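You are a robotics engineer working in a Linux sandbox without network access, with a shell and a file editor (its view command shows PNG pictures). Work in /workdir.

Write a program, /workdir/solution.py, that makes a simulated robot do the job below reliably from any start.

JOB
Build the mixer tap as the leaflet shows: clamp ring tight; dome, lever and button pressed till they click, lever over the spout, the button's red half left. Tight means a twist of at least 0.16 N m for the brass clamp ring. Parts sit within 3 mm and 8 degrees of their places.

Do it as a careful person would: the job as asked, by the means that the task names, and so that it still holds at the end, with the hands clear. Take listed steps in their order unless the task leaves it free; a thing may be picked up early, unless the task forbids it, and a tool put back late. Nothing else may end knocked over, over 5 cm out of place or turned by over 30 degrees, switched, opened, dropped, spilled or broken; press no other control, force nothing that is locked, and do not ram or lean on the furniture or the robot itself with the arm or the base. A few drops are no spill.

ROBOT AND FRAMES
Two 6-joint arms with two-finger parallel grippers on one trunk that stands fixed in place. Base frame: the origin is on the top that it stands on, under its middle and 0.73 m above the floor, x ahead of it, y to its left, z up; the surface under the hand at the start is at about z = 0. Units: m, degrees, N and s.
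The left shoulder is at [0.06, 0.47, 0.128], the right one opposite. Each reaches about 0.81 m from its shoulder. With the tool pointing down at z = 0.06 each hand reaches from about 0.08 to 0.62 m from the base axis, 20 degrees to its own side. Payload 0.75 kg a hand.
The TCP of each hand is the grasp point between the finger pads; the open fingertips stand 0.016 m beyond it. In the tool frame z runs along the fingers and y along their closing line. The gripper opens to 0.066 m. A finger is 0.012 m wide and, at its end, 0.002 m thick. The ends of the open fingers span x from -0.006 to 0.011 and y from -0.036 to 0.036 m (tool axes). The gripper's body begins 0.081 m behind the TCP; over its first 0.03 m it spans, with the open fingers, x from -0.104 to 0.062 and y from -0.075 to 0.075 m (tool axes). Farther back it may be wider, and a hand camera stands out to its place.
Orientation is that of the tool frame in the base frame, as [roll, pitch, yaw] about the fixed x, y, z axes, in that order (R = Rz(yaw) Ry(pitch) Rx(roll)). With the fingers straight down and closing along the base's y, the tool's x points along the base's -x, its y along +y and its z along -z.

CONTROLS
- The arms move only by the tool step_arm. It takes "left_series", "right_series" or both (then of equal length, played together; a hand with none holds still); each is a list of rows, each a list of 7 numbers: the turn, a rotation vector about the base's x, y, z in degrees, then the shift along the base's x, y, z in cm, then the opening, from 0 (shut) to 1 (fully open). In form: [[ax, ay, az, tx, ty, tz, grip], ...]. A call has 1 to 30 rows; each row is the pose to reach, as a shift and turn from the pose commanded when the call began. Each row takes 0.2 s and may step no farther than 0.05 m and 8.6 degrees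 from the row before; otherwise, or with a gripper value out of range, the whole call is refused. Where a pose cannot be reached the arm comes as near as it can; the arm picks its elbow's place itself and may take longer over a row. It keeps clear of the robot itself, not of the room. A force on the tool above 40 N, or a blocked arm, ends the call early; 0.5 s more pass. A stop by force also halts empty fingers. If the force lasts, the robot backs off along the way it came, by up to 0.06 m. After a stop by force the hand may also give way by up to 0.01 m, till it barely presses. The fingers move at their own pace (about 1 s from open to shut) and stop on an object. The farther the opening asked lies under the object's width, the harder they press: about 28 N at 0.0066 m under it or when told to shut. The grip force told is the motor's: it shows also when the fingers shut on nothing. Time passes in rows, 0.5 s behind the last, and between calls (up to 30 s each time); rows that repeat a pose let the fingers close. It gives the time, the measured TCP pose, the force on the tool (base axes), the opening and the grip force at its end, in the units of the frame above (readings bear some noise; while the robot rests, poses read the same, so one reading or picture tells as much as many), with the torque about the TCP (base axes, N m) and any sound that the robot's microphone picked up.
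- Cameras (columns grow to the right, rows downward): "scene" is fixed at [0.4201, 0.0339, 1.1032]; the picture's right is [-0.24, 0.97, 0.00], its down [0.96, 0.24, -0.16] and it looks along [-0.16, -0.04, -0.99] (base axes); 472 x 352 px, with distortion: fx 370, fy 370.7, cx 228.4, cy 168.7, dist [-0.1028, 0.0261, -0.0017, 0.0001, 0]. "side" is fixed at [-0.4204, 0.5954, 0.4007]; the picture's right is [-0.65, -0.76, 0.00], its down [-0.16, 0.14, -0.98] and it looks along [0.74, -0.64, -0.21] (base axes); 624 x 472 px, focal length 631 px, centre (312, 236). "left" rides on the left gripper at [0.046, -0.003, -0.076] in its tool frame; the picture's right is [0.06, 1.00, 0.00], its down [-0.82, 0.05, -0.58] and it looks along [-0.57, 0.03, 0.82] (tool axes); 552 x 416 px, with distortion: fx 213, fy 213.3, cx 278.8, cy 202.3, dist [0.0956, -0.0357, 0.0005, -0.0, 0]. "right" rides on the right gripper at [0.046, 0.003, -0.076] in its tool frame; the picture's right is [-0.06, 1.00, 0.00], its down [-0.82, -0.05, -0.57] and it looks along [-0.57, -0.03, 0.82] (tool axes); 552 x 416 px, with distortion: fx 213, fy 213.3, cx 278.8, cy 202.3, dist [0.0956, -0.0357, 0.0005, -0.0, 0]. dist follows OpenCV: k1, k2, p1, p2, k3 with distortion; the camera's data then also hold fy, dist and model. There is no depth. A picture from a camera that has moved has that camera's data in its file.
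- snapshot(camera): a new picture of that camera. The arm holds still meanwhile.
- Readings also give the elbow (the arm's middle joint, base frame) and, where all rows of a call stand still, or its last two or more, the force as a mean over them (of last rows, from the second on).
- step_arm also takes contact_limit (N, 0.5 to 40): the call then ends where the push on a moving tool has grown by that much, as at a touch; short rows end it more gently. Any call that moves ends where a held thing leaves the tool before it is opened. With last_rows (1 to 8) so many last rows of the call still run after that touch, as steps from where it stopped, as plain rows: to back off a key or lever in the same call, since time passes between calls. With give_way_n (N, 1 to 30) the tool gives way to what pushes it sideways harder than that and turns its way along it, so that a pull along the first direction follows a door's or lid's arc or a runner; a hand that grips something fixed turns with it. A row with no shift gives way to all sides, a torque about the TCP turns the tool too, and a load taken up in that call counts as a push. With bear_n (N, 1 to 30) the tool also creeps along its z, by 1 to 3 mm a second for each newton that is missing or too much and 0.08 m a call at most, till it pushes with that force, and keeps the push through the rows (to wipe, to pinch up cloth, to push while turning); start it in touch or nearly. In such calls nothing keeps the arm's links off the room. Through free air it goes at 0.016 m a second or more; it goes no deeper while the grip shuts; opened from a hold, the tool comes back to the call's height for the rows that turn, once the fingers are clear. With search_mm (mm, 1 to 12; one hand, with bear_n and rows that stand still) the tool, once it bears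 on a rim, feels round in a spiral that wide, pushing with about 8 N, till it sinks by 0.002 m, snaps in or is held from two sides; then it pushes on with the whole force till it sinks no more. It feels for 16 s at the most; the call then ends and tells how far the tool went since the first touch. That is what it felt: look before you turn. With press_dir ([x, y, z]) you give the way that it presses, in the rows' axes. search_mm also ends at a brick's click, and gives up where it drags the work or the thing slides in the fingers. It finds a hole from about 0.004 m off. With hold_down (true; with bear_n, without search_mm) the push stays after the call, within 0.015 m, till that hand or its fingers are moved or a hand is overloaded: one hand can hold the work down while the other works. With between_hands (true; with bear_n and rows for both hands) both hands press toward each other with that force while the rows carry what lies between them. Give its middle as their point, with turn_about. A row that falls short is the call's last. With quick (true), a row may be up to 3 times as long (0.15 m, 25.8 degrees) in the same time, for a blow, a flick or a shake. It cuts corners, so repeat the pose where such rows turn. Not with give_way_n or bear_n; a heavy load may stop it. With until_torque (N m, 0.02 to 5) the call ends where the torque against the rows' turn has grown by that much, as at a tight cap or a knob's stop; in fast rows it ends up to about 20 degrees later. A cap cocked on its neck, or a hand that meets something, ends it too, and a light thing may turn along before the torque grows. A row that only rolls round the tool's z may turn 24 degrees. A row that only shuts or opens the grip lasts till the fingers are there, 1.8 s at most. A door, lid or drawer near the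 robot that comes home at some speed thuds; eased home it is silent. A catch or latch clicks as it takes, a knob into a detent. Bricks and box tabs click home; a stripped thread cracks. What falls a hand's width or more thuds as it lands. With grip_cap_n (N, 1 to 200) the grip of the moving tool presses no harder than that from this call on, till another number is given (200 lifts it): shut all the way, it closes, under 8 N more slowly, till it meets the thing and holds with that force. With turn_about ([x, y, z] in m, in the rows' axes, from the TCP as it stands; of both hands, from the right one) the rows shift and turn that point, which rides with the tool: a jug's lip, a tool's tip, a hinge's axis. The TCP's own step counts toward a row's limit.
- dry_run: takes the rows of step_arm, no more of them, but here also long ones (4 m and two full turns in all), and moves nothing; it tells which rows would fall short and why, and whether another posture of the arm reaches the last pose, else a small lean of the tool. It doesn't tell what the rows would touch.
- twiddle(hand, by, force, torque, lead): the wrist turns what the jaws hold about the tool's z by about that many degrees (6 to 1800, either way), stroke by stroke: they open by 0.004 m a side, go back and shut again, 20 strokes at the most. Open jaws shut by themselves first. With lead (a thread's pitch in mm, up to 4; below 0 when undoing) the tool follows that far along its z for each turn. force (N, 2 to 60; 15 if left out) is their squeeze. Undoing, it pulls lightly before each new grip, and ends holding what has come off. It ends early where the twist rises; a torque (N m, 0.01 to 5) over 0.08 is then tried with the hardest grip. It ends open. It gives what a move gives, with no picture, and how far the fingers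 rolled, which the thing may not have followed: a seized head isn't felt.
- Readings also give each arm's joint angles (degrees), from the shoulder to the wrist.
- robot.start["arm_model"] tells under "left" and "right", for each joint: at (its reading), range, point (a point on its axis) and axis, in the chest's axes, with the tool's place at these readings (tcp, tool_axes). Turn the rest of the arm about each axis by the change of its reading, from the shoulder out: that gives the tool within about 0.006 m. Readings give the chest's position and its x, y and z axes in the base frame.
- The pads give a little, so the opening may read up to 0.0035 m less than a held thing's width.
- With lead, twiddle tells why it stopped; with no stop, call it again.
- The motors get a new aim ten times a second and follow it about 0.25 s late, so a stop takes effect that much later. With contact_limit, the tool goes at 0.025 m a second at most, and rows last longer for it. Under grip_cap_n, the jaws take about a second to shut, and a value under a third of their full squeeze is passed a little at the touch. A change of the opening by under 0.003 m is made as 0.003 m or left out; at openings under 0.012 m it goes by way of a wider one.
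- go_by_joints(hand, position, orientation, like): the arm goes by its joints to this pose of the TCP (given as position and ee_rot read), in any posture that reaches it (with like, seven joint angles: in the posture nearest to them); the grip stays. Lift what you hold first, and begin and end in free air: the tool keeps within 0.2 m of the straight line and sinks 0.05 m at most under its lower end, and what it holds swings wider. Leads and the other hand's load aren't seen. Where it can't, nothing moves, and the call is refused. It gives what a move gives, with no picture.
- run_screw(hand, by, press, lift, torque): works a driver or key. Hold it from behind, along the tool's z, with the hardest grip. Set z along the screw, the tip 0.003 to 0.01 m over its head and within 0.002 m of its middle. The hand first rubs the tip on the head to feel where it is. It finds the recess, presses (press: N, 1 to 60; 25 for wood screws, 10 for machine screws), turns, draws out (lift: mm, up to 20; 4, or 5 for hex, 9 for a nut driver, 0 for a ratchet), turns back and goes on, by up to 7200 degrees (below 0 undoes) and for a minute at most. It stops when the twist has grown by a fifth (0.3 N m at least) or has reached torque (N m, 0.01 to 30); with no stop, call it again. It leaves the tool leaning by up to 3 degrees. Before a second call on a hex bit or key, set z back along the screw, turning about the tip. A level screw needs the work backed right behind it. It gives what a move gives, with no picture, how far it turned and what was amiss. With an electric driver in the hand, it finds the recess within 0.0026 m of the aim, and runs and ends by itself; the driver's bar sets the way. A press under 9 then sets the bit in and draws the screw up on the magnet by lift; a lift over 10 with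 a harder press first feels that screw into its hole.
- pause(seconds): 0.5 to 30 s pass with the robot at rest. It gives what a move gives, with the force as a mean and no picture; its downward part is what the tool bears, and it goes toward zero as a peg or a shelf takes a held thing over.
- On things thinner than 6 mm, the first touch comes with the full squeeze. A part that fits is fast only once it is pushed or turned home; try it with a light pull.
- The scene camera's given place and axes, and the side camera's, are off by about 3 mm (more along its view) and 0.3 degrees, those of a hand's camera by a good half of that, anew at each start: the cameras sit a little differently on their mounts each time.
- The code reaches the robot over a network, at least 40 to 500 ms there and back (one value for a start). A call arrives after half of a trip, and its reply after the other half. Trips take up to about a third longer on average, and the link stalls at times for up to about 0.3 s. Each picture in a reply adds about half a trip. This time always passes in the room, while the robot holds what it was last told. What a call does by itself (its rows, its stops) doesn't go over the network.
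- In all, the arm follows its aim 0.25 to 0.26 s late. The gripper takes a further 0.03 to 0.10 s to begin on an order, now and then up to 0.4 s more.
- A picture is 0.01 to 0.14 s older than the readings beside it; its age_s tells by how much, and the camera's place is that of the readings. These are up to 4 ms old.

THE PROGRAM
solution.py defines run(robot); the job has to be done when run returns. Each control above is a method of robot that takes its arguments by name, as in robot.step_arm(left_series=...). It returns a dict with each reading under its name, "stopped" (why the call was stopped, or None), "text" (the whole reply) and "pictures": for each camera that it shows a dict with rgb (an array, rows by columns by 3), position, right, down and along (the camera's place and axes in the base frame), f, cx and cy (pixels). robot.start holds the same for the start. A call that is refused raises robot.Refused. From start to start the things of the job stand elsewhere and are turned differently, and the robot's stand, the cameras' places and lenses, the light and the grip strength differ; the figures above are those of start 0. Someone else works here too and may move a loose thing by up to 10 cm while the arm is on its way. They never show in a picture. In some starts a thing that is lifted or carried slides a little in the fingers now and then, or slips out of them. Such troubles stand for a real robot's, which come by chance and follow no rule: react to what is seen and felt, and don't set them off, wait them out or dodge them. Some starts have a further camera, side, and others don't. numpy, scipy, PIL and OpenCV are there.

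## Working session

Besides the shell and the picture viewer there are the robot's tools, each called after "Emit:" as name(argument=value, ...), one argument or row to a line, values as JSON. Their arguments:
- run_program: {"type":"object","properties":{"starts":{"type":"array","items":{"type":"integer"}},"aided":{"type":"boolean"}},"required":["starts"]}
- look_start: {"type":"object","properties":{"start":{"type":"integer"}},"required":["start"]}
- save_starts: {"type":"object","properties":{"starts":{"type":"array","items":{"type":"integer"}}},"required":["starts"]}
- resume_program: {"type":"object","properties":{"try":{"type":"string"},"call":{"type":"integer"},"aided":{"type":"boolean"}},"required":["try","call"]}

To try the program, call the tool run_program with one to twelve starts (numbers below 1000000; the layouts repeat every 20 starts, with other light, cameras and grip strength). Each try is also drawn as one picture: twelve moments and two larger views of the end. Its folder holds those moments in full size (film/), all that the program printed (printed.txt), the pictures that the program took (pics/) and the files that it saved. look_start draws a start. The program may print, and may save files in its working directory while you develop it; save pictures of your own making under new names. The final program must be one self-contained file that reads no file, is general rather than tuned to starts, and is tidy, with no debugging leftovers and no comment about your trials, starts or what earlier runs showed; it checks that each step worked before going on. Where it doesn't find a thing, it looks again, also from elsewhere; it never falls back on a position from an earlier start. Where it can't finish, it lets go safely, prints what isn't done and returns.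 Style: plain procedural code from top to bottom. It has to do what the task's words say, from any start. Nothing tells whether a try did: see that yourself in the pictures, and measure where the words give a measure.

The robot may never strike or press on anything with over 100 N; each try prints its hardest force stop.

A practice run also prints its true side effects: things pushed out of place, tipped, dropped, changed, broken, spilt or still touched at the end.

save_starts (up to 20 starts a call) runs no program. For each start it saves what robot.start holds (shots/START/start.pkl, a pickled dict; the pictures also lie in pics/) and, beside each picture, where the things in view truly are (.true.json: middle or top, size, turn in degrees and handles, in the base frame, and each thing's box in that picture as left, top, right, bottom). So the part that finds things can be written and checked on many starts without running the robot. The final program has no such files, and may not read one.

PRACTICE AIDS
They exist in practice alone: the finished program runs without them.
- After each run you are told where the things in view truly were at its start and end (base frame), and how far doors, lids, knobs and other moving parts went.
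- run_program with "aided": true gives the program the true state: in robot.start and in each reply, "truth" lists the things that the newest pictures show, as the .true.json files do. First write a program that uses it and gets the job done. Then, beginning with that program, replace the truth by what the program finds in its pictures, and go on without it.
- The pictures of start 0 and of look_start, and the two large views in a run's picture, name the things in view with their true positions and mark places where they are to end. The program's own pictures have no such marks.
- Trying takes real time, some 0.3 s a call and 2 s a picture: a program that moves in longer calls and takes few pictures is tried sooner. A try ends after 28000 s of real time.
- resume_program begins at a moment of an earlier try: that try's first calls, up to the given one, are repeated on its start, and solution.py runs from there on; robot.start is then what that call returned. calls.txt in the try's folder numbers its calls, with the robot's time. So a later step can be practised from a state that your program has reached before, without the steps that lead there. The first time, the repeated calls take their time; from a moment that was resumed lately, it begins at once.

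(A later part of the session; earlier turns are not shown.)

```bash
cd /workdir && sed -n 1,380p dev/g_steps.py
```

```text
# ---------------------------------------------------------------- the parts and how they are handled

def part(model, sure, pad, width, squeeze, over, gate, inside, release, seat, yaw=None, x=0.0, press=None):
    """How a part is handled, from millimetres and newtons.

    sure: the likeness from which it counts as seen. pad, width, squeeze: the height on it, the width and
    the force of the grip. Heights of its foot on the tap: over what is there already, at the gate where it
    has to be lined up, where it is surely inside, where it is let go, and in its seat. yaw, x: its turn
    (None if it is round) and its place. press: the opening and the height at which fingertips push it home."""
    return dict(model=model, sure=sure, pad=pad * MM, width=width * MM, squeeze=squeeze, over=over * MM,
                gate=gate * MM, inside=inside * MM, release=release * MM, seat=seat * MM, yaw=yaw, x=x * MM,
                press=press and np.array(press) * MM)


PARTS = {
    "foot seal": part(SEAL, 0.62, 7, 34, 6, 112, 112, 113, 108, 82),
    "cartridge": part(CARTRIDGE, 0.6, 52, 9, 60, 119, 119, 106, 90, 90, yaw=-90 * DEG, press=(2, 62)),
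    "clamp ring": part(RING, 0.37, 9, 48, 60, 152, 119, 115.5, 111, 106),
    "dome": part(DOME, 0.5, 11, 54, 60, 152, 127, 123.5, 101, 100, press=(33, 35)),
    "limiter ring": part(LIMITER, 0.42, 6.5, 23.5, 20, 152, 152, 148.5, 139, 134),
    "lever": part(LEVER, 0.52, 9, 44, 60, 152, 146, 142.5, 136, 135, yaw=-90 * DEG, press=(9, 30)),
    "button": part(BUTTON, 0.3, 12, 18, 60, 165, 165, 163.5, 161, 159, yaw=-90 * DEG, press=(4, 14)),
    "waste rod": part(ROD, 0.65, 84, 14, 60, 62, 60, 56.5, 46, 18, x=50),
}
CLICKING = ("dome", "lever", "button")
# The parts that go on another part: which, and at what height on it.
GUIDES = {"clamp ring": ("cartridge", 0.043), "button": ("lever", 0.03)}
PAD = np.array([0.003, 0, 0.012])   # where the fingers touch, in the tool's frame
ALL_ROUND = np.arange(0, 360, 15) * DEG
LEANS = np.array([0, 10, -10, 18, -18, 25, -25, 31, 37, 43, 50]) * DEG
FALLEN, UPTURNED = 35 * DEG, 115 * DEG
RELEASE = 0.011   # how much wider than a part the fingers open to let it go


def grips_for(name, height, width, leans, yaws=ALL_ROUND):
    """The grips at which no other piece of the part, such as a lever's arm, is in the fingers' way."""
    grips = []
    for lean, yaw in product(leans, yaws):
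        grip = hand_down([0, 0, height], yaw) @ turn([0, -lean, 0]) @ shift(*-PAD)
        x, y, z = apply(inverse(grip), PARTS[name]["model"]["edges"][:, :3]).T
        back = FINGERTIP + 2 * MM - z
        if not np.any((np.abs(y) > width / 2 + 0.5 * MM) & (back > 0) & (np.abs(x - PAD[0]) < 7 * MM + 0.45 * back)):
            grips.append(grip)
    return grips


def seat_of(room, name, height="seat"):
    spec = PARTS[name]
    return room["tap"] @ shift(spec["x"], 0, spec[height]) @ spin(spec["yaw"] or 0.0)


def turning_of(name):
    """How far, in degrees, a fit may turn the part about its axis."""
    return 5 if name in ("lever", "cartridge") else 0.1


# ---------------------------------------------------------------- looking

def look_at(room, point, distance=0.12, leans=(0, 18, 35), sides=ALL_ROUND):
    """A view of a point, if it can be from another side than before, and the arm that has taken it."""
    used = [yaw for spot, yaw in room["looks"] if np.linalg.norm(spot - point) < 0.03]
    for unlike in np.array([70, 40, 20, -1]) * DEG:
        yaws = [yaw for yaw in sides if all(abs(wrapped(yaw - old)) > unlike for old in used)]
        poses = [hand_down([0, 0, 0], yaw) @ turn([0, -lean * DEG, 0]) @ shift(0.3 * distance - 0.02, 0, -distance)
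                 for lean in leans for yaw in yaws]
        least, arm, pose, _ = easiest(room, None, 0.066, poses, None, [(shift(*point), 0)])
        if least < (4 if unlike > 0 else np.inf):
            room["looks"].append((point, heading(pose)))
            arm["grip"] = 1.0
            travel(room, arm, shift(*point) @ pose)
            return look(arm), arm
    raise Setback("no hand can get a look at it")


def look_at_tap(arm):
    """A view near the tap, and what has to be added to the hand's pose to match it."""
    view = look(arm)
    sight_board(arm, view)
    return view, view["tool"] @ inverse(true_pose(arm))


def look_from_above(room):
    """The scene camera's view with both hands out of the way."""
    for arm in room["arms"]:
        if not arm["parked"]:
            park(room, arm)
    view = as_view(room["robot"].snapshot(camera="scene")["pictures"]["scene"])
    view["pose"] = room["scene offset"] @ view["pose"]
    return view


def calibrate(room, arm):
    """Has the arm look at its fingers, and at the tap's board from several sides."""
    sight_fingers(arm, look(arm))
    seen = 0
    for x, y, z, yaw in ((-0.02, 0.05, 0.24, 90), (-0.04, 0.04, 0.17, 45), (0, 0.03, 0.17, 135),
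                         (0, 0, 0.2, 180), (-0.02, 0.1, 0.16, 90), (0, 0, 0.17, 20)):
        pose = within_reach(arm, room["tap"] @ hand_down([x, y * arm["side"], z], -yaw * arm["side"] * DEG))
        if np.isfinite(strain(arm, obstacles(room), hand_balls(0.066), pose, 0)):
            travel(room, arm, pose)
            seen += sight_board(arm, look(arm))
    trace("calibrated", seen, arm["fix"][14:16] / MM, arm["fix"][16] / DEG)
    if seen < 3:
        raise Setback("the tap's board is not seen")


def survey(room):
    """Finds the tap, calibrates both arms on it, and notes what stands on the table."""
    scene = look_from_above(room)
    views = [scene] + [as_view(room["robot"].start["pictures"][arm["name"]]) for arm in room["arms"]]
    taps = [find_tap(view) for view in views]
    if all(tap is None for tap in taps):
        raise Setback("the tap is not seen")
    room["tap"][:] = next(tap for tap in taps if tap is not None)
    room["fixtures"] += tap_blocks(room["tap"]) + find_leaflet(scene)
    left, right = room["arms"]
    calibrate(room, right)
    room["tap"][:] = inverse(footing(right, right["fix"])) @ room["tap"]
    right["fix"][14:] = 0
    if taps[0] is not None:
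        room["scene offset"] = room["tap"] @ inverse(taps[0])
    scene["pose"] = room["scene offset"] @ scene["pose"]
    calibrate(room, left)
    base = shift(*np.mean([right["fix"][14:16], left["fix"][14:16], room["scene offset"][:2, 3]], axis=0))
    room["fixtures"] = robot_blocks(room["arms"], base) + tap_blocks(room["tap"]) + find_leaflet(scene)
    room["stands"] = find_stands(room, cleared(room, scene))
    for name in ("clamp ring", "limiter ring", "dome", "lever", "cartridge", "foot seal", "button"):
        for score, pose in sightings(room, cleared(room, scene, room["places"]), name)[:1]:
            trace("survey", name, score, vs(name, pose))
            if score > PARTS[name]["sure"]:
                room["places"][name] = pose
    locate(room, "waste rod")


def refine(room, view, name, pose):
    """The pose of a part that rests near this pose, perhaps leaning on something; and the edges' share."""
    model = PARTS[name]["model"]
    turning = 5 if FALLEN < tilt(pose) < np.pi - FALLEN else turning_of(name)
    pose = red_side(view, pose) if name == "button" else pose
    others = [] if on_even_ground(room, name, pose) else [raised(pose, 0.002)]
    pose, share = best_fit(view, model, pose, leeway((2, 2, 0.3), (0.3, 0.3, turning)), others,
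                           leeway((3, 3, 4), (12, 12, turning)), model["middle"][2])
    return red_side(view, pose) if name == "button" else pose, share


def sight_part(room, view, name, pose):
    """The part's pose in a close view, where it was seen at this pose a moment ago."""
    score, shifted = shifted_to_match(cleared(room, view), name, pose, 0.012)
    loose, shown = lowest(name, pose) < 2 * BOARD_TOP, score > 0.7 * PARTS[name]["sure"]
    pose, share = refine(room, view, name, pose)
    moved = refine(room, view, name, shifted)
    if loose and shown and moved[1] > share + 0.04:
        pose, share = moved
    trace("sight", score, share, vs(name, pose))
    if loose and not shown and share < 0.5:
        raise Setback("it has moved")
    return pose


def fallen_rests(room, name):
    """How else than upright the part may rest, once it has been seen somewhere or sought in vain."""
    return list(PARTS[name]["model"]["rests"]) if room["times"][name, "seen"] + room["times"][name, "lost"] else []


def weigh_up(room, view, name, matches):
    """The matches whose edges the view shows, too: the merit and the refined pose of each, the best first."""
    found = []
    for score, pose in matches:
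        pose, share = refine(room, view, name, pose)
        share = 0.5 if name == "waste rod" else share   # a thin mirror's edges tell little
        if share > (0.38 if tilt(pose) > FALLEN else 0.25):
            found.append((score + share, pose))
    found.sort(key=lambda one: -one[0])
    trace("inspect", name, *["%d: %.2f" % (round(tilt(p) / DEG), m) for m, p in found[:5]], vs(name, found[0][1]) if found else "")
    return found[:6]


def inspect(room, name, point):
    """The part's pose if a close look finds it near the point; where it may have fallen, a second look
    from another side decides how it rests. Notes what stands round it, too."""
    view = look_at(room, point)[0]
    for other in list(PARTS)[:-1]:
        if other != name and other not in room["done"]:
            score, pose = best_match(room, cleared(room, view), other, rest_poses(other), point, 0.09)
            if score > PARTS[other]["sure"] + 0.15:
                room["places"][other] = pose
    view, likelier = cleared(room, view, room["places"]), 0.05 if room["times"][name, "taken"] else 0.2
    if name == "clamp ring":   # upturned, it still looks much like an upright one
        likelier -= 0.2
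    matches = [(score + likelier, pose) for score, pose in best_matches(room, view, name, *UPRIGHT, point)
               if name != "waste rod" or in_stand(room, view, pose)]
    matches += [match for rest in fallen_rests(room, name) for match in best_matches(room, view, name, rest, point)]
    found = weigh_up(room, view, name, matches)
    if any(tilt(pose) > FALLEN and merit > found[0][0] - 0.4 for merit, pose in found):
        view = cleared(room, look_at(room, middle_of(name, found[0][1]), 0.08)[0], room["places"])
        matches = [(merit, *shifted_to_match(view, name, pose, 0.016)) for merit, pose in found]
        found = weigh_up(room, view, name, [(merit + score, pose) for merit, score, pose in matches])
    return found[0][1] if found else None


def in_stand(room, view, pose):
    wood = share_of(view, "wood", ground_grid(at_height(pose, STAND_TOP), 0.01, 0.002))
    return wood > 0.4 and not ground_at(room, pose[:3, 3])


def leads(room, name, last):
    """Points where the part may be: where it was last, then what the scene camera and the hands see."""
    if last is not None:
        yield last
    if name == "waste rod":
        yield from (np.array([*stand[:2], 0.06]) for stand in list(room["stands"]))
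    spots = [apply(room["tap"], [x, y, 0]) for x in (-0.29, -0.09, 0.11) for y in (-0.36, -0.14, 0.14, 0.36)]
    spots.sort(key=lambda spot: np.linalg.norm(spot - (0 if last is None else last)))
    for spot in [None] + spots:
        try:
            view = look_from_above(room) if spot is None else look_at(room, spot, 0.21)[0]
        except Setback:
            continue
        view = cleared(room, view, room["places"])
        if name == "waste rod":
            yield from (np.array([*stand[:2], 0.06]) for stand in find_stands(room, view))
        for rests in ([] if name == "waste rod" else UPRIGHT, fallen_rests(room, name)):
            for score, pose in sightings(room, view, name, rests)[:3]:
                trace("lead", score, pose[:3, 3] / MM)
                if score > PARTS[name]["sure"] * (0.5 if spot is None else 0.85):
                    yield middle_of(name, pose)


def locate(room, name):
    """Finds the part on the table, passing over what has been taken for it again and again in vain."""
    last, tried = room["places"].pop(name, None), []
    room["times"][name, "seen"] += last is not None
    for point in leads(room, name, None if last is None else middle_of(name, last)):
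        if sum(np.linalg.norm(point[:2] - other) < 0.02 for other in tried) > 1:
            continue
        tried.append(point[:2])
        try:
            pose = inspect(room, name, point)
        except Setback:
            continue
        if pose is not None and sum(apart(pose, earlier) < 0.012 for earlier in room["found"][-4:]) < 4:
            room["found"].append(pose)
            room["places"][name] = pose
            if name == "waste rod" and tilt(pose) < FALLEN:
                stand = shift(*pose[:2, 3]) @ spin(heading(room["tap"]))
                room["stands"] = [one for one in room["stands"] if np.linalg.norm(one[:2] - pose[:2, 3]) > 0.03] \
                    + [block(stand, 0, 0, 0.014, 0.014, 0, STAND_TOP), block(stand, 0, 0, 0.014, 0.024, 0, 0.004)]
            return pose
    room["times"][name, "lost"] += 1
    room["found"] = []
    raise Setback("it is nowhere to be seen")


def find_lug(room, pose):
    """The cartridge's pose with its true turn, for which a hand goes round it till the lug shows; else None."""
    turns = np.arange(0, 360, 3) * DEG
    signs, room["looks"] = 0 * turns, []
    for leans in [(18, 30)] * 4 + [(0, 18)] * 3:
        view = look_at(room, middle_of("cartridge", pose), 0.1, leans)[0]
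        pose = room["places"]["cartridge"] = sight_part(room, view, "cartridge", pose)
        signs += ndimage.uniform_filter1d(lug_signs(view, pose, turns), 3, mode="wrap")
        pose = pose @ spin(turns[signs.argmax()] - heading(pose))
        rival = signs[np.abs(wrapped(turns - heading(pose))) > 35 * DEG].max()
        trace("lug", signs.max(), rival, vs("cartridge", pose))
        if signs.max() > max(0.45, rival + 0.35):
            return refine(room, view, "cartridge", pose)[0]
    return None


def perches(room, view, name):
    """Guesses at how the part may sit cocked on the tap."""
    model, gate = PARTS[name]["model"], seat_of(room, name, "gate")
    for lean in np.array([0, 18, 36]) * DEG:
        for way in ALL_ROUND[::3] if lean else [0]:
            step = [0, 0, -0.5 * np.sin(lean) * model["walls"][0, 0], lean * np.cos(way), lean * np.sin(way), 0]
            pose = nudged(gate @ shift(*model["middle"]), np.array(step)) @ shift(*-model["middle"])
            yield shifted_to_match(view, name, pose, 0.014, margin=False)[1]


def sight_in_tube(room):
    """The rod's pose if a look from the side shows its knob over the tube, against the board; else None."""
    seat, sides = seat_of(room, "waste rod"), ALL_ROUND[np.abs(np.sin(ALL_ROUND)) > 0.8] + heading(room["tap"])
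    view, arm = look_at(room, apply(seat, [0, 0, 0.07]), 0.08, (0, -15, -30, 37, 45), sides)
    sight_board(arm, view)
    knob = ground_grid(raised(seat, 0.09), 0.004, 0.001)
    trace("on tap", share_of(view, SHINY, knob), share_of(view, "wood", knob), vs("waste rod", seat))
    return seat if share_of(view, SHINY, knob) > 0.3 + share_of(view, "wood", knob) else None


def sight_on_tap(room, name):
    """The part's pose if it is on the tap, however badly; else None."""
    if name == "waste rod":
        return sight_in_tube(room)
    spec, seat, turning = PARTS[name], seat_of(room, name), turning_of(name)
    resting = at_height(seat, spec["release"]) if name in ("foot seal", "clamp ring") else seat
    view, arm = look_at(room, middle_of(name, resting), 0.04 + spec["model"]["middle"][2], (0, -15, 15, -30))
    sight_board(arm, view)
    view["in the way"] = [(BODY, room["tap"])]
    straight = [at_height(seat, z) for z in np.arange(spec["seat"] + 0.003, spec["gate"] + 0.002, 0.005)]
    for guesses, enough in ((straight, 0.27), (perches(room, view, name), 0.48)):
        pose, share = best_fit(view, spec["model"], resting, leeway((0.8, 0.8, 2.5), (1, 1, turning)), guesses,
                               leeway((3, 3, 3), (8, 8, 2 * turning)), spec["model"]["middle"][2])
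        pose = red_side(view, pose) if name == "button" else pose
        shown = likeness(view, spec["model"], pose, margin=False)[0][0]
        if name == "lever":
            shown -= likeness(view, LIMITER, room["places"]["limiter ring"], margin=False)[0][0]
        trace("on tap", shown, share, difference(pose, seat) / np.repeat([MM, DEG], 3), vs(name, pose))
        if share > enough and shown > enough + 0.1:
            return pose
        if name == "foot seal" and share_of(view, DARK, ground_grid(seat_of(room, name, "gate"), 0.012, 0.001)) > 0.15:
            return seat
    return None


# ---------------------------------------------------------------- handling

def take(room, arm, name, grip, width, opening):
    """Picks the part up from where it was seen last, by a grip of that width."""
    spec, pose = PARTS[name], room["places"][name]
    clear = highest(name, pose) - apply(pose @ grip, [0, 0, FINGERTIP])[2]
    arm["grip"] = min(1.0, opening / 0.066)
    travel(room, arm, raised(pose @ grip, clear + 0.035))
    for above in (clear + 0.008, min(clear, 0.008)):
        pose = room["places"][name] = sight_part(room, look(arm), name, pose)
        move(arm, raised(pose @ grip, above + 0.003), 0.012)
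        settle(arm, raised(pose @ grip, above), near=1.2 * MM, level=5 * MM)
    room["times"][name, "taken"] += 1
    settle(arm, pose @ grip, near=0.9 * MM, tries=5)
    pose = room["places"][name] = sight_part(room, look(arm), name, pose)
    if np.any(np.abs((inverse(true_pose(arm)) @ pose @ grip)[:3, 3]) > [4 * MM, 7 * MM, 4 * MM]):
        raise Setback("the fingers did not get round it")
    held = inverse(true_pose(arm)) @ pose
    held[1, 3] -= apply(held @ grip, PAD)[1]
    if name == "cartridge" and width == spec["width"]:   # the fingers square its stem up
        held = held @ spin(wrapped(np.arctan2(-held[1, 0], held[1, 1]), np.pi / 2))
    set_grip(arm, 0, grip_cap_n=spec["squeeze"])
    arm["held"] = dict(name=name, pose=held, anchor=held, width=width, pad=apply(grip, PAD)[2])
    del room["places"][name]
    check_held(arm)
    rise = 0.045 if lowest(name, pose) < 2 * BOARD_TOP else spec["over"] + 0.012 - pose[2, 3]
    if name == "waste rod" and tilt(pose) < FALLEN:   # the mouth of its stand sets it straight in the fingers
        move(arm, at_height(pose, STAND_TOP - 0.012) @ inverse(held), 0.008)
        settle(arm, at_height(pose, STAND_TOP - 0.006), held, 0.5 * MM, 2 * MM)
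        rise = 0.024
    move(arm, raised(true_pose(arm), rise), 0.015)
    sight_held(arm, look(arm))


def check_held(arm):
    if not 0.75 * arm["held"]["width"] - 1 * MM < arm["width"] < arm["held"]["width"] + 4 * MM:
        raise Setback("it is not in the fingers")


def held_pose(arm):
    return true_pose(arm) @ arm["held"]["pose"]


def sight_held(arm, view):
    """Finds how the part lies in the fingers now."""
    check_held(arm)
    held = arm["held"]
    guess = view["tool"] @ held["anchor"]
    frame = guess @ spin(np.arctan2(-held["anchor"][1, 0], held["anchor"][1, 1]))   # y along the closing line
    turning = 4 if held["name"] == "lever" else 0.1
    pose, share = best_fit(view, PARTS[held["name"]]["model"], guess, leeway((0.7, 0.5, 2), (1, 1.3, turning), frame),
                           [guess, view["tool"] @ held["pose"]], leeway((4, 0.6, 4), (1.5, 8, 2 * turning), frame), held["pad"])
    if held["name"] == "button" and tilt(pose) < FALLEN:
        pose = red_side(view, pose)
    trace("held", share, difference(pose, guess) / np.repeat([MM, DEG], 3), vs(held["name"], pose))
    if share > 0.35:
        held["pose"] = inverse(view["tool"]) @ pose
        if np.any(np.abs(difference(pose, guess)) > np.repeat([3 * MM, 3 * DEG], 3)):
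            held["anchor"] = held["pose"]


def line_up(room, arm, goal):
    """Brings the held part to the goal, by the look of both. Gives the goal as the arm reckons it."""
    view, offset = look_at_tap(arm)
```

```bash
cd /workdir && sed -n 381,730p dev/g_steps.py; cat dev/z_dbg.py
```

```text
    sight_held(arm, view)
    name = arm["held"]["name"]
    if name in GUIDES:
        guide, height = GUIDES[name]
        view["in the way"] = [(PARTS[name]["model"], view["tool"] @ arm["held"]["pose"]), (BODY, room["tap"])]
        pose, share = fit_part(view, PARTS[guide]["model"], room["places"][guide], leeway((0.8, 0.8, 0.2), (0.1, 0.1, 1)))
        trace("guide", share, difference(pose, room["places"][guide])[:2] / MM, vs(guide, pose))
        pose = pose if share > 0.4 else room["places"][guide]
        goal = shift(*(apply(pose, [0, 0, height]) - room["tap"][:3, 3])[:2]) @ goal
    goal = inverse(offset) @ goal
    if tilt(held_pose(arm)) > 15 * DEG:
        raise Setback("it has turned in the fingers")
    if tilt(held_pose(arm)) > 2.5 * DEG:
        move(arm, raised(goal, 0.005) @ inverse(arm["held"]["pose"]), 0.008)
    settle(arm, goal, arm["held"]["pose"], 0.5 * MM, 2 * MM)
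    return goal


def put_on(room, arm, goal):
    """Takes the held part to the tap and lowers it into its place, feeling round where it stands on a rim."""
    held = arm["held"]
    name, spec = held["name"], PARTS[held["name"]]
    travel(room, arm, at_height(goal, spec["over"] + 0.02) @ inverse(held["pose"]))
    sight_held(arm, look_at_tap(arm)[0])
    if spec["over"] > spec["gate"] + 0.01:
        settle(arm, at_height(goal, spec["over"] + 0.015), held["pose"], 1.5 * MM, 8 * MM)
    move(arm, at_height(goal, spec["gate"] + 0.012) @ inverse(held["pose"]), 0.008)
    settle(arm, at_height(goal, spec["gate"] + 0.006), held["pose"], 1.5 * MM, 3 * MM)
    for x, y in ((0, 0), (0, 0), (1, 0), (-1, 0), (0, 1), (0, -1), (2, 1), (-2, -1), (-1, 2), (1, -2)):
        aim, clicks = line_up(room, arm, shift(x * MM, y * MM) @ at_height(goal, spec["gate"] + 0.003)), arm["clicks"]
        dip(arm, held_pose(arm)[2, 3] - max(spec["release"], spec["gate"] - 0.0055))
        if name == "cartridge":
            sink(arm, at_height(aim, spec["seat"] - 0.004) @ inverse(held["pose"]), 28)
        sight_held(arm, look(arm))
        trace("dip", held_pose(arm)[2, 3], arm["push"])
        if held_pose(arm)[2, 3] < spec["inside"]:
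            if name != "cartridge" and held_pose(arm)[2, 3] > spec["release"] + 0.004:
                sink(arm, at_height(aim, spec["release"]) @ inverse(held["pose"]), TOUCH)
            else:
                ease_off(arm)
            trace("sunk", held_pose(arm)[2, 3])
            if arm["clicks"] > clicks or held_pose(arm)[2, 3] < spec["release"] + 0.016:
                return let_go(room, arm)
        settle(arm, at_height(aim, max(aim[2, 3], held_pose(arm)[2, 3] + 0.003) + 0.002), held["pose"], 2 * MM, 2 * MM)
    raise Setback("it does not go in")


def let_go(room, arm):
    """Opens the fingers and lifts them clear of the part."""
    name, width = arm["held"]["name"], arm["held"]["width"]
    pose = room["places"][name] = held_pose(arm)
    arm["held"], room["looks"] = None, []
    set_grip(arm, width + RELEASE)
    move(arm, within_reach(arm, at_height(true_pose(arm), highest(name, pose) + 0.032)), 0.012)


def free_places(room, name, pose, count=14):
    """This pose of the part, set on the table at its clearest spots and turned every way."""
    spots = [np.array([x, y, 0, 0]) for x in np.arange(0.1, 0.5, 0.05) for y in np.arange(-0.36, 0.37, 0.06)]
    blocks = obstacles(room, name)[1:]
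    spots = [spot for spot in spots if gaps(blocks, spot[None]).min() > 0.04]
    spots.sort(key=lambda spot: 0.1 * np.hypot(spot[0] - 0.3, abs(spot[1]) - 0.25) - min(gaps(blocks, spot[None]).min(), 0.1))
    pose = shift(*-middle_of(name, pose)[:2], -lowest(name, pose)) @ pose
    corners = np.c_[PARTS[name]["model"]["corners"], np.zeros(len(PARTS[name]["model"]["corners"]))]
    places = [shift(*spot[:2]) @ spin(yaw) @ pose for spot in spots[:count] for yaw in ALL_ROUND[::2]]
    return [(place, 0.04) for place in places if gaps(blocks, carried(corners, place)).min() > 0.015]


def put_down(room, arm, goal):
    travel(room, arm, raised(goal, 0.025) @ inverse(arm["held"]["pose"]))
    settle(arm, raised(goal, 0.005), arm["held"]["pose"], 0.01, 2 * MM)
    dip(arm, held_pose(arm)[2, 3] - goal[2, 3] + 3 * MM)
    let_go(room, arm)


def lying_poses(name, across):
    """The part on its side, tipped over about a line across it unless it can only lie in its own ways."""
    if name == "lever":
        return [turn([0, angle, 0]) @ spin(roll) for angle, roll in LEVER["rests"] if angle < UPTURNED]
    return [turn(across * angle * DEG) for angle in (90, -90)]


def spare_place(room, arm):
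    """Where the held part can be put down: upright or nearly, else on its side, else as it hangs."""
    name, held = arm["held"]["name"], arm["held"]["pose"]
    standing = [turn(held[1, :3] * angle * DEG) for angle in (0, 15, -15)]
    for rest in standing + lying_poses(name, held[1, :3]) + [held_pose(arm)]:
        places = free_places(room, name, rest)
        goal = easiest(room, None, arm["width"] + RELEASE, [inverse(held)], None, places, [arm])[3]
        if goal is not None:
            return goal
    raise Setback("there is no place to put it down")


def level_grips(name, pose, height, width, leans, slant):
    """Grips of a fallen part in which the hand leans by so many degrees, positive with its camera on
    top, and the fingers close along a line that is level to within slant degrees."""
    return [grip for lean in np.array(leans) * DEG for side in (1, -1)
            for grip in grips_for(name, height, width, [side * tilt(pose) - lean])
            if abs((pose @ grip)[2, 1]) < np.sin(slant * DEG) and (pose @ grip)[2, 2] < 0
            and abs((pose @ grip)[2, 0] - np.sin(lean)) < 0.2]


def easiest_way(room, name, widths, grips, plain, goals):
    """The least strain, the arm, the grip and the goal to move the part with; and whether that is one of
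    these goals and not just a spot on the table, reached by a plain grip, from which it is handier to go on."""
    pose = room["places"][name]
    least, *way = easiest(room, name, widths, grips, (pose, 0.05), goals)
    if least > (10 if tilt(pose) > FALLEN else np.inf if name == "waste rod" else 5):
        ending, arm, grip, _ = easiest(room, name, widths, grips, None, goals)
        places = free_places(room, name, pose if tilt(pose) > FALLEN else np.eye(4), 60) if arm else []
        blocks, balls = obstacles(room, name), hand_balls(0.066)
        onward = np.array([ending + strain(arm, blocks, balls, place @ grip, 0.05) for place, _ in places])
        handy = np.flatnonzero(onward < min(onward.min(initial=np.inf) + 0.8, least - 2.5))
        first, *detour = easiest(room, name, widths, plain, (pose, 0.05), [places[k] for k in handy])
        if first + 2.5 < least:
            return first + 2.5, *detour, False
    return least, *way, True


def choose_way(room, name, height, width, goals):
    """The opening and the easiest way to move the part; in a tight corner with less opening, from more grips."""
    pose = room["places"][name]
    if tilt(pose) < FALLEN:
        grips = plain = grips_for(name, height, width, LEANS)
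        many = grips_for(name, height, width, np.arange(-24, 41, 4) * DEG, np.arange(0, 360, 5) * DEG)
    else:
        leans = (46, 40, 33) if tilt(pose) > 60 * DEG else (33, 20, 10)
        grips = level_grips(name, pose, height, width, leans, 37 if name == "lever" else 12)
        plain = level_grips(name, pose, height, width, (0, 15, -15, 30, -30), 37)
        many = level_grips(name, pose, height, width, range(-40, 50, 5), 50)
    least, best = np.inf, None
    for spare, choice, handicap in ((0.02, plain, 0), (0.008, plain, 1.5), (0.008, many, 1.5)):
        widths = width + np.array([spare, -0.006, RELEASE])
        cost, *way = easiest_way(room, name, widths, grips, choice, goals)
        if cost + handicap < least:
            least, best = cost + handicap, (widths[0], *way)
        if least < 8:
            break
    if best is None:
        raise Setback("no hand can get at it")
    return best


def set_upright(room, name):
    """Takes a fallen part with the hand leaning one way and puts it down leaning the other way. An
    upturned part cannot be turned far enough in one go, and is laid on its side."""
    pose, spec = room["places"][name], PARTS[name]
    height, width = (0.026, 0.035) if name == "cartridge" else (spec["pad"], spec["width"])
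    rests = [np.eye(4)]
    if tilt(pose) > UPTURNED:
        height = min(height, 2 * spec["model"]["middle"][2] - 0.0075)
        rests = lying_poses(name, None) if name == "lever" else [pose]
    goals = [place for rest in rests for place in free_places(room, name, rest)]
    opening, arm, grip, goal, direct = choose_way(room, name, height, width, goals)
    take(room, arm, name, grip, width, opening)
    put_down(room, arm, spare_place(room, arm) if direct else goal)


def bring(room, name):
    """Picks the part up and puts it on the tap, or, where that is too awkward, at a handier spot."""
    spec, pose, seat = PARTS[name], room["places"][name], seat_of(room, name, "release")
    if spec["yaw"] is None and tilt(pose) < FALLEN:
        room["places"][name] = pose @ spin(heading(seat) - heading(pose))
    yaws = ALL_ROUND if spec["yaw"] is None else [0]
    goals = [(seat @ spin(yaw), spec["over"] + 0.02 - spec["release"]) for yaw in yaws]
    opening, arm, grip, goal, direct = choose_way(room, name, spec["pad"], spec["width"], goals)
    take(room, arm, name, grip, spec["width"], opening)
    (put_on if direct else put_down)(room, arm, goal)


def press_home(room, name):
    """Pushes the part down with the fingertips, till it clicks or takes the whole force. Leaning
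    fingertips touch with a corner, which has to be over the middle; further tries go to either side."""
    spec, pose = PARTS[name], room["places"][name]
    width, height = spec["press"]
    upright = shift(*apply(pose, [0, 0, height]))
    aside = (0, 2.5 * MM, -2.5 * MM)[room["times"][name, "pressed"] % 3]
    room["times"][name, "pressed"] += 1
    grips = [hand_down([0, 0, 0], yaw) @ turn([0, -lean, 0]) @ shift(-aside - (0.011 if lean else 0.004), 0, -FINGERTIP)
             for lean in LEANS[LEANS >= 0] for yaw in ALL_ROUND]
    arm, grip, _ = plan(room, name, width, grips, (raised(upright, 0.02), 0), [(raised(upright, 0.02), 0)])
    touch = upright @ grip
    arm["grip"] = width / 0.066
    travel(room, arm, at_height(touch, max(touch[2, 3], spec["over"] + 0.01) + 0.02))
    set_grip(arm, width, grip_cap_n=200)
    move(arm, raised(touch, 0.012), 0.01)
    touch = inverse(look_at_tap(arm)[1]) @ touch
    settle(arm, raised(touch, 0.003), level=2 * MM)
    dip(arm, 0.008)
    sink(arm, raised(touch, spec["seat"] - pose[2, 3] - 0.006), 33)
    trace("pressed", true_pose(arm)[2, 3] - touch[2, 3] + pose[2, 3], arm["clicks"])
    move(arm, raised(touch, 0.022), 0.012)


def screw_down(room):
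    """Turns the clamp ring clockwise, stroke by stroke; True once it is tight."""
    axis = room["tap"][:3, 3]
    arm = min(room["arms"], key=lambda one: np.linalg.norm(one["points"][1] - axis))
    start = hand_down(axis + [0, 0, 0.131], bearing(arm, axis) + 120 * DEG) @ shift(-1 * MM)
    arm["grip"] = 1.0
    travel(room, arm, within_reach(arm, raised(start, 0.045)), "cartridge")
    clockwise = -np.sign(forward(arm, arm["joints"])[1][5, 5]) * np.eye(6)[5]
    twist = 0.0
    for _ in range(8):
        move(arm, raised(start, 0.002), 0.012)
        settle(arm, start, near=1 * MM, level=2 * MM)
        set_grip(arm, 0, grip_cap_n=200)
        if abs(arm["width"] - PARTS["clamp ring"]["width"]) > 5 * MM:
            raise Setback("the fingers did not get round it")
        before = fine_joints(arm)
        if not drive(arm, before + clockwise * 228 * DEG, until_torque=0.2):
            for _ in range(8):
                play_rows(arm, [[0, 0, 0, 0, 0, -k * DEG] for k in (1, 2)])
                twist = max(twist, arm["twist"])
                if twist > 0.36:
                    break
        trace("stroke", (fine_joints(arm) - before) @ clockwise / DEG, twist)
        set_grip(arm, 0.066)
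        if twist > 0.26:
            break
    move(arm, within_reach(arm, raised(true_pose(arm), 0.045)), 0.012)
    return twist > 0.26


def recover(room):
    """After a setback: lifts the hand at work, and puts down what it still holds."""
    for arm in room["arms"]:
        if arm["parked"]:
            continue
        ease_off(arm)
        held = arm["held"]
        if held and arm["width"] < 3 * MM:
            room["places"][held["name"]] = raised(held_pose(arm), -lowest(held["name"], held_pose(arm)))
            held = arm["held"] = None
        if not held and arm["grip"] == 0:
            set_grip(arm, arm["width"] + 0.02)
        pose = true_pose(arm)
        height = 0.2 if apart(pose, room["tap"]) < 0.07 else 0.1
        if held and apart(pose, room["tap"]) < 0.07:
            height = pose[2, 3] + PARTS[held["name"]]["over"] + 0.01 - lowest(held["name"], held_pose(arm))
        if pose[2, 3] < height:
            move(arm, within_reach(arm, at_height(pose, height)), 0.012)
        if held:
            put_down(room, arm, spare_place(room, arm))


# ---------------------------------------------------------------- the job

def is_placed(room, name, pose):
    """Whether the part sits on the tap so that it only has to be pressed or screwed home."""
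    spec, seat = PARTS[name], seat_of(room, name)
    if name == "foot seal":   # the cartridge pushes it down the bore
        return apart(pose, seat) < 4 * MM
    slack = min(3.5 + room["times"][name, "taken"], 6.5) if name == "button" else 12   # the others are keyed
    return (apart(pose, seat) < 3.5 * MM and pose[2, 3] < min(spec["inside"], spec["release"] + 0.012) + 1 * MM
            and tilt(pose) < 8 * DEG
            and (spec["yaw"] is None or abs(wrapped(heading(pose) - heading(seat))) < slack * DEG))


def fasten(room, name):
    """Presses or screws the placed part home; True if it is fast."""
    def clicked():
        return sum(arm["clicks"] for arm in room["arms"]) > CLICKING.index(name)
    if name == "clamp ring":
        return screw_down(room)
    if name == "cartridge" and room["places"][name][2, 3] > PARTS[name]["seat"] + 0.0035:
        press_home(room, name)
        return False
    if name in CLICKING and not clicked():
        press_home(room, name)
        return clicked()
    return True


def advance(room, name, near_tap):
    """Finds where the part is and does the next thing that it needs; True once it is fast."""
    pose = None
    for _ in range(2 * near_tap):
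        pose = sight_on_tap(room, name) if pose is None else pose
    if pose is None:
        pose = locate(room, name)
        if name == "cartridge" and tilt(pose) < FALLEN:
            pose = find_lug(room, pose)
    if pose is None or tilt(pose) > FALLEN and name != "waste rod":
        room["places"][name] = room["places"][name] if pose is None else pose
        set_upright(room, name)
        return False
    room["places"][name] = pose
    if is_placed(room, name, pose):
        return fasten(room, name)
    bring(room, name)
    return False


def fit(room, name):
    """One step of the leaflet. It goes on from whatever it finds till the part is fast; False if it never is."""
    near_tap = troubled = False
    for _ in range(16):
        try:
            if troubled:
                recover(room)
            troubled = False
            if advance(room, name, near_tap and (name not in room["places"]
                                                 or apart(room["places"][name], seat_of(room, name)) < 0.06)):
                room["places"][name] = at_height(room["places"][name], PARTS[name]["seat"])
                return True
        except (Setback, room["robot"].Refused) as setback:
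            print(f"{name}: {setback}")
            trace("SETBACK", name, setback)
            troubled = True
        near_tap = True
        if room["times"][name, "lost"] > 1:
            break
    return False


def withdraw(room):
    """Puts down what is still held and takes both hands clear."""
    for _ in range(3):
        try:
            recover(room)
            for arm in room["arms"]:
                park(room, arm)
            return
        except (Setback, room["robot"].Refused) as setback:
            print("Withdrawing:", setback)


def main(robot):
    tap = np.eye(4)
    arms = [new_arm(robot, name, tap) for name in ("left", "right")]
    room = {"robot": robot, "tap": tap, "arms": arms, "fixtures": robot_blocks(arms), "stands": [], "places": {},
            "done": [], "looks": [], "found": [], "times": Counter(), "scene offset": np.eye(4)}
    trace("room", room)
    try:
        survey(room)
        for name in PARTS:
            trace("STEP", name)
            if not fit(room, name):
                break
            room["done"].append(name)
    except (Setback, robot.Refused) as setback:
        print("Stopped:", setback)
    withdraw(room)
    missing = [name for name in PARTS if name not in room["done"]]
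    print("Not done: " + ", ".join(missing) if missing else "The tap is built.")


# ---- development only
import pickle, copy
np.set_printoptions(suppress=True, precision=1, linewidth=200)
LOG = []
TRACE = open('trace.txt', 'w')
VIEWS = []
ROOMS = {}
TRUTH = {}
FIRST = {}
STATE = dict(calls=0, tag='')
def trace(*a):
    if a[0] == 'room': STATE['room'] = a[1]; return
    if a[0] == 'STEP': STATE['tag'] = a[1]; ROOMS[a[1]] = (STATE['calls'], copy.deepcopy({k: ([{p: q for p, q in x.items() if p != 'robot'} for x in v] if k == 'arms' else v) for k, v in STATE['room'].items() if k != 'robot'}))
    print('[%d]' % STATE['calls'], *[float('%.3g' % x if abs(x) > .2 else '%.4f' % x) if isinstance(x, (float, np.floating)) else x for x in a], file=TRACE, flush=True)
class Spy:
    def __init__(s, robot):
        s.r = robot; s.start = robot.start; s.Refused = robot.Refused
        for t in robot.start.get('truth') or []: TRUTH[t['name']] = t
    def __getattr__(s, n):
        def f(**k):
            r = getattr(s.r, n)(**k)
            STATE['calls'] += 1
            if STATE['calls'] > 1100: raise SystemExit('too many calls')
            for t in r.get('truth') or []: TRUTH[t['name']] = t; FIRST.setdefault(t['name'], t)
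            STATE['truth'] = r.get('truth')
            LOG.append((STATE['calls'], n, k, {a: b for a, b in r.items() if a != 'pictures'}))
            extra = [l for l in r['text'].split('\n') if not l.startswith(('time_s', 'left_', 'right_', 'chest', 'left joints', 'right joints', 'taken', 'stops so far', 'head pan'))]
            if extra or r['stopped']: trace('   >>', n, r['stopped'] if not extra else '', ' | '.join(extra)[:400])
            if n == 'snapshot' and k['camera'] in ('scene', 'side'):
                VIEWS.append(dict(view=as_view(r['pictures'][k['camera']]), cam=k['camera'], call=STATE['calls'], truth=r.get('truth'), tag=STATE['tag']))
            return r
        return f
_look = look
def look(arm):
    v = _look(arm)
    VIEWS.append(dict(view=dict(v, rgb=v['rgb'].astype(np.uint8)), cam=arm['name'], call=STATE['calls'], truth=STATE['truth'], tag=STATE['tag'], arm=copy.deepcopy({k: x for k, x in arm.items() if k not in ('robot', 'other', 'room')})))
    return v
def dump():
    for v in VIEWS:
        v['view'] = {k: (x.astype(np.uint8) if k == 'rgb' else x) for k, x in v['view'].items() if k in ('rgb', 'pose', 'focal', 'centre', 'dist', 'read', 'joints', 'width', 'tool')}
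    pickle.dump(dict(log=LOG, views=[], rooms=ROOMS), open('log.pkl', 'wb'))
    for k in range(0, len(VIEWS), 40): pickle.dump(VIEWS[k:k + 40], open('views%04d.pkl' % k, 'wb'))
def run(robot):
    try: main(Spy(robot))
    finally: dump()
N = {'foot seal': 'rubber foot seal', 'cartridge': 'tap cartridge', 'clamp ring': 'brass clamp ring', 'dome': 'chrome dome', 'limiter ring': 'red limiter ring', 'lever': 'tap lever', 'button': 'hot and cold button', 'waste rod': 'pop-up waste rod'}
def tpose(n, t=None):
    t = t or TRUTH[N[n]]
    return shift(*t['centre'][:2], (t['foot_top_z'][0] + t['foot_top_z'][1] - PARTS[n]['model']['corners'][:, 2].max()) / 2) @ spin(t['yaw'] * DEG) @ shift(0, .031 * (n == 'lever') - .0015 * (n == 'cartridge'), 0)
def vs(n, pose):
    t = [t for t in STATE.get('truth') or [] if t['name'] == N[n]]
    if not t or N['waste rod'] not in FIRST: return ''
    rod = FIRST[N['waste rod']]['centre']; tap = shift(rod[0] - .08, rod[1] + .2)
    W = STATE['room']['tap'] @ inverse(tap); t = t[0]
    if t['tilt'] > 30: return 'ERR %s | true tilt %d' % ((apply(pose, PARTS[n]['model']['middle'] + [0, -.031 * (n == 'lever'), 0]) - apply(W, t['centre'])) / MM, t['tilt'])
    T = W @ tpose(n, t); h = shift(*PARTS[n]['model']['middle'])
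    return 'ERR %s yaw %.0f | true %s tilt %d' % ((pose @ h - T @ h)[:3, 3] / MM, 0 if PARTS[n]['yaw'] is None else wrapped(heading(pose) - heading(T)) / DEG, (tpose(n, t)[:3, 3] - tap[:3, 3]) / MM, t['tilt'])
def revive(robot, run, call):
    """the room as it was at a snapshot call (or STEP) of an earlier run"""
    L = pickle.load(open('/workdir/runs/%s/log.pkl' % run, 'rb'))
    import glob
    for p in sorted(glob.glob('/workdir/runs/%s/views*.pkl' % run)): L['views'] += pickle.load(open(p, 'rb'))
    name, (c0, room) = max(((n, x) for n, x in L['rooms'].items() if x[0] <= call), key=lambda x: x[1][0])
    for V in L['views']:
        for t in V['truth'] or []: FIRST.setdefault(t['name'], t)
        if c0 < V['call'] <= call and 'arm' in V:
            room['arms'][V['cam'] == 'right'] = V['arm']; room['arms'][V['cam'] != 'right']['parked'] = True
    for arm in room['arms']:
        arm.update(robot=robot, tap=room['tap']); take_readings(arm, dict(robot.start, heard=''))
    room.setdefault('times', Counter())
    for arm in room['arms']: arm['limits'][4, 0] = 18 * DEG
    STATE.update(room=room, calls=0, tag=name)
    return room
```

```bash
cd /workdir && cat tr.sh; grep -n "STEP\|SETBACK\|>>" runs/035_start189/trace.txt | cut -c1-220 | head -40; echo; sed -n '/STEP button/,/STEP waste/p' runs/035_start163/trace.txt | cut -c1-220
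```

```text
#!/bin/bash
# tr.sh run from [to]
awk -v a=${2:-0} -v b=${3:-99999} '{n=substr($1,2)+0; if(n>=a&&n<=b)print}' runs/$1/trace.txt | tr -s ' ' | sed 's/\[ /[/g; s/ \]/]/g; s/-0\. /0 /g; s/\. / /g' | cut -c1-220
17:[33] STEP foot seal
32:[78] STEP cartridge
37:[82] SETBACK cartridge it has moved
76:[158] STEP clamp ring
87:[186]    >> step_arm  stopped in row 2 (left hand): the force on the tool passed its limit at 40 N (the readings are from after the stop); the commanded pose is now the measured one
88:[186] SETBACK clamp ring stopped in row 2 (left hand): the force on the tool passed its limit at 40 N (the readings are from after the stop); the commanded pose is now the measured one
109:[255]    >> step_arm  stopped in row 22 (left hand): the torque grew by the amount asked; the commanded pose is now the measured one
111:[265] STEP dome
127:[333]    >> step_arm  heard: snap
129:[335] STEP limiter ring
174:[474] STEP lever
190:[531]    >> step_arm  heard: snap
192:[534] STEP button
211:[590]    >> step_arm  heard: snap
213:[592] STEP waste rod

[351] STEP button
[351] plan right 0.4 lean 0.0 yaws None 60.0
[354] inspect button 0: 1.56 45: 1.27 45: 1.17 45: 1.16 45: 1.12 ERR [ 0.3 -0.4 -0. ] yaw 0 | true [ 124. -125.    0.] tilt 0
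[354] plan right 0.0447 lean 0.0 yaws None 135.0
[356] inspect button 0: 2.90 45: 2.38 45: 2.28 45: 2.20 45: 1.79 ERR [-0.2 -0.4  0. ] yaw -1 | true [ 124. -125.    0.] tilt 0
[356] plan right 1.27 lean 10.0 yaws 99.5 -75.0
[358] sight 0.706 0.634 ERR [ 0.2 -0.1 -0. ] yaw 0 | true [ 124. -125.    0.] tilt 0
[360] sight 0.749 0.723 ERR [-0.3 -0.3 -0. ] yaw 0 | true [ 124. -125.    0.] tilt 0
[365] sight 0.743 0.688 ERR [-0.3 -0.1 -0. ] yaw 0 | true [ 124. -125.    0.] tilt 0
[368] held 0.654 [-0.   0.7  0.8 -0.2 -0.1  1.6] ERR [-0.5 -0.1  0.5] yaw 2 | true [ 124. -126.   41.] tilt 1
[371] held 0.667 [ 0.2 -0.6  1.4  0.1  0.   1.5] ERR [0.1 0.5 1.6] yaw 1 | true [  2.   2. 186.] tilt 1
[375] held 0.596 [ 0.2 -0.6  1.3  0.1 -0.   1.4] ERR [0.5 0.2 1.6] yaw 2 | true [  0.   -1.  169.5] tilt 1
[375] guide 0.622 [ 0.2 -0.2] ERR [ 0.3 -0.4  0.1] yaw -0 | true [  0.  -0. 135.] tilt 0
[388] held 0.58 [ 0.3 -0.6  1.9 -0.2 -0.   1.3] ERR [0.5 0.2 2.1] yaw 1 | true [  0.   1. 163.] tilt 1
[388] dip 0.1654 6.1
[392] held 0.604 [ 0.2 -0.6  1.3  0.3  0.   1.2] ERR [0.1 0.4 1.5] yaw 1 | true [  0.  -1. 170.] tilt 1
[392] guide 0.639 [-0.4 -0.6] ERR [-0.2 -0.8  0.1] yaw -1 | true [  0.  -0. 135.] tilt 0
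[406] held 0.571 [ 0.3 -0.6  2.  -0.2 -0.   1.3] ERR [ 0.5 -0.4  2. ] yaw 1 | true [  0.    1.  160.5] tilt 2
[406] dip 0.1625 10.3
[407] sunk 0.1627
[409] plan right 0.287 lean 15.0 yaws None 90.0
[411] on tap 0.848 0.789 [ 0.5  0.4  1.6 -0.3  0.2 -4. ] ERR [ 0.5  0.4 -0.4] yaw -0 | true [  0.  -0. 161.] tilt 0
[411] plan left 0.4 lean 0.0 yaws -75.0 -75.0
[431]    >> step_arm  heard: snap
[433] pressed 0.1614 2
[434] STEP waste rod
```

```bash
cd /workdir && cat res.py; python3 res.py 035 | cut -c1-250; python3 res.py 034 | cut -c1-250
```

```text
"""res.py NNN : outcome per start from the log"""
from ut import *
import re
for d in sorted(glob.glob('runs/%s_*'%sys.argv[1]),key=lambda s:int(s.split('start')[1])):
    T=open(d+'/trace.txt').read().split('\n')
    sb=[re.sub(r'SETBACK ','',l)[:70] for l in T if 'SETBACK' in l]
    steps=[l.split()[0] for l in T if 'STEP' in l]
    dips={};tag=''
    for l in T:
        if 'STEP' in l: tag=l.split()[2][:3]
        if '] dip' in l: dips[tag]=dips.get(tag,0)+1
    st=[float(l.split()[2]) for l in T if '] stroke' in l]
    print(d[5:],open(d+'/calls.txt').read().split('\n')[-2],'|',open(d+'/printed.txt').read().strip().split('\n')[-1][:60],'| dips',*dips.values(),'| turn',sum(st),'|',''.join(steps))
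    if sb: print('    ',*sb)
035_start160 495 668.1 s step_arm | The tap is built. | dips 1 1 1 1 1 1 2 1 | turn 1080.0 | [33][62][119][204][286][326][384][447]
     [213] dome it has moved
035_start163 488 785.3 s step_arm | The tap is built. | dips 1 1 1 1 1 1 2 1 | turn 1084.0 | [34][74][126][196][252][294][351][434]
035_start166 544 886.3 s step_arm | The tap is built. | dips 1 1 1 1 2 1 5 1 | turn 1077.0 | [34][68][134][206][281][330][383][502]
     [87] cartridge it has moved
035_start168 550 1020.5 s step_arm | The tap is built. | dips 1 1 1 1 1 1 1 1 | turn 1087.0 | [34][74][129][209][283][323][405][489]
     [217] dome it has moved
035_start169 540 912.2 s step_arm | The tap is built. | dips 1 1 2 1 1 1 2 1 | turn 1097.0 | [39][71][118][210][281][350][415][488]
035_start170 520 742.2 s step_arm | The tap is built. | dips 1 1 2 1 1 1 1 2 | turn 1102.0 | [40][96][166][250][305][340][407][458]
     [56] foot seal stopped in row 6 (left hand): the held thing left the t
035_start171 501 923.0 s step_arm | The tap is built. | dips 1 1 1 1 1 1 1 1 | turn 1084.0 | [34][69][122][200][260][293][356][453]
035_start173 512 760.3 s step_arm | The tap is built. | dips 1 1 1 1 1 1 1 1 | turn 1078.0 | [33][62][123][205][271][307][405][465]
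     [66] cartridge it has moved [324] lever the fingers did not get round it [346] lever stopped in row 12 (right hand): the held thing left the to
035_start175 535 1059.0 s step_arm | The tap is built. | dips 1 1 1 2 1 1 1 1 | turn 1079.0 | [35][67][121][197][288][323][415][486]
     [205] dome it has moved
035_start178 657 885.5 s step_arm | The tap is built. | dips 2 1 1 6 1 1 2 1 | turn 1079.0 | [34][90][136][207][417][448][512][614]
     [228] dome stopped in row 7 (left hand): the held thing left the tool;
035_start179 512 893.3 s step_arm | The tap is built. | dips 1 2 1 2 1 1 1 1 | turn 1086.0 | [34][66][134][219][300][341][401][456]
     [138] clamp ring it has moved
035_start189 636 991.7 s step_arm | The tap is built. | dips 1 1 1 1 6 1 1 1 | turn 1077.0 | [33][78][158][265][335][474][534][592]
     [82] cartridge it has moved [186] clamp ring stopped in row 2 (left hand): the force on the tool p
034_start141 88 157.4 s snapshot | True [0.435, 0.05, 0.063] | dips 1 | turn 0 | [33]
     [45] waste rod the fingers did not get round it
034_start148 88 148.8 s snapshot | True [0.385, 0.1, 0.063] | dips 1 | turn 0 | [34]
034_start149 79 133.9 s snapshot | True [0.285, 0.0, 0.063] | dips 1 | turn 0 | [33]
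034_start152 76 119.4 s snapshot | True [0.285, 0.0, 0.063] | dips 1 | turn 0 | [33]
034_start153 73 129.2 s snapshot | True [0.435, 0.05, 0.063] | dips 1 | turn 0 | [34]
034_start158 75 135.0 s snapshot | True [0.335, 0.05, 0.063] | dips 1 | turn 0 | [34]
034_start162 77 150.2 s snapshot | True [0.235, 0.0, 0.063] | dips 1 | turn 0 | [33]
034_start165 69 123.0 s snapshot | True [0.385, 0.0, 0.063] | dips 1 | turn 0 | [33]
```

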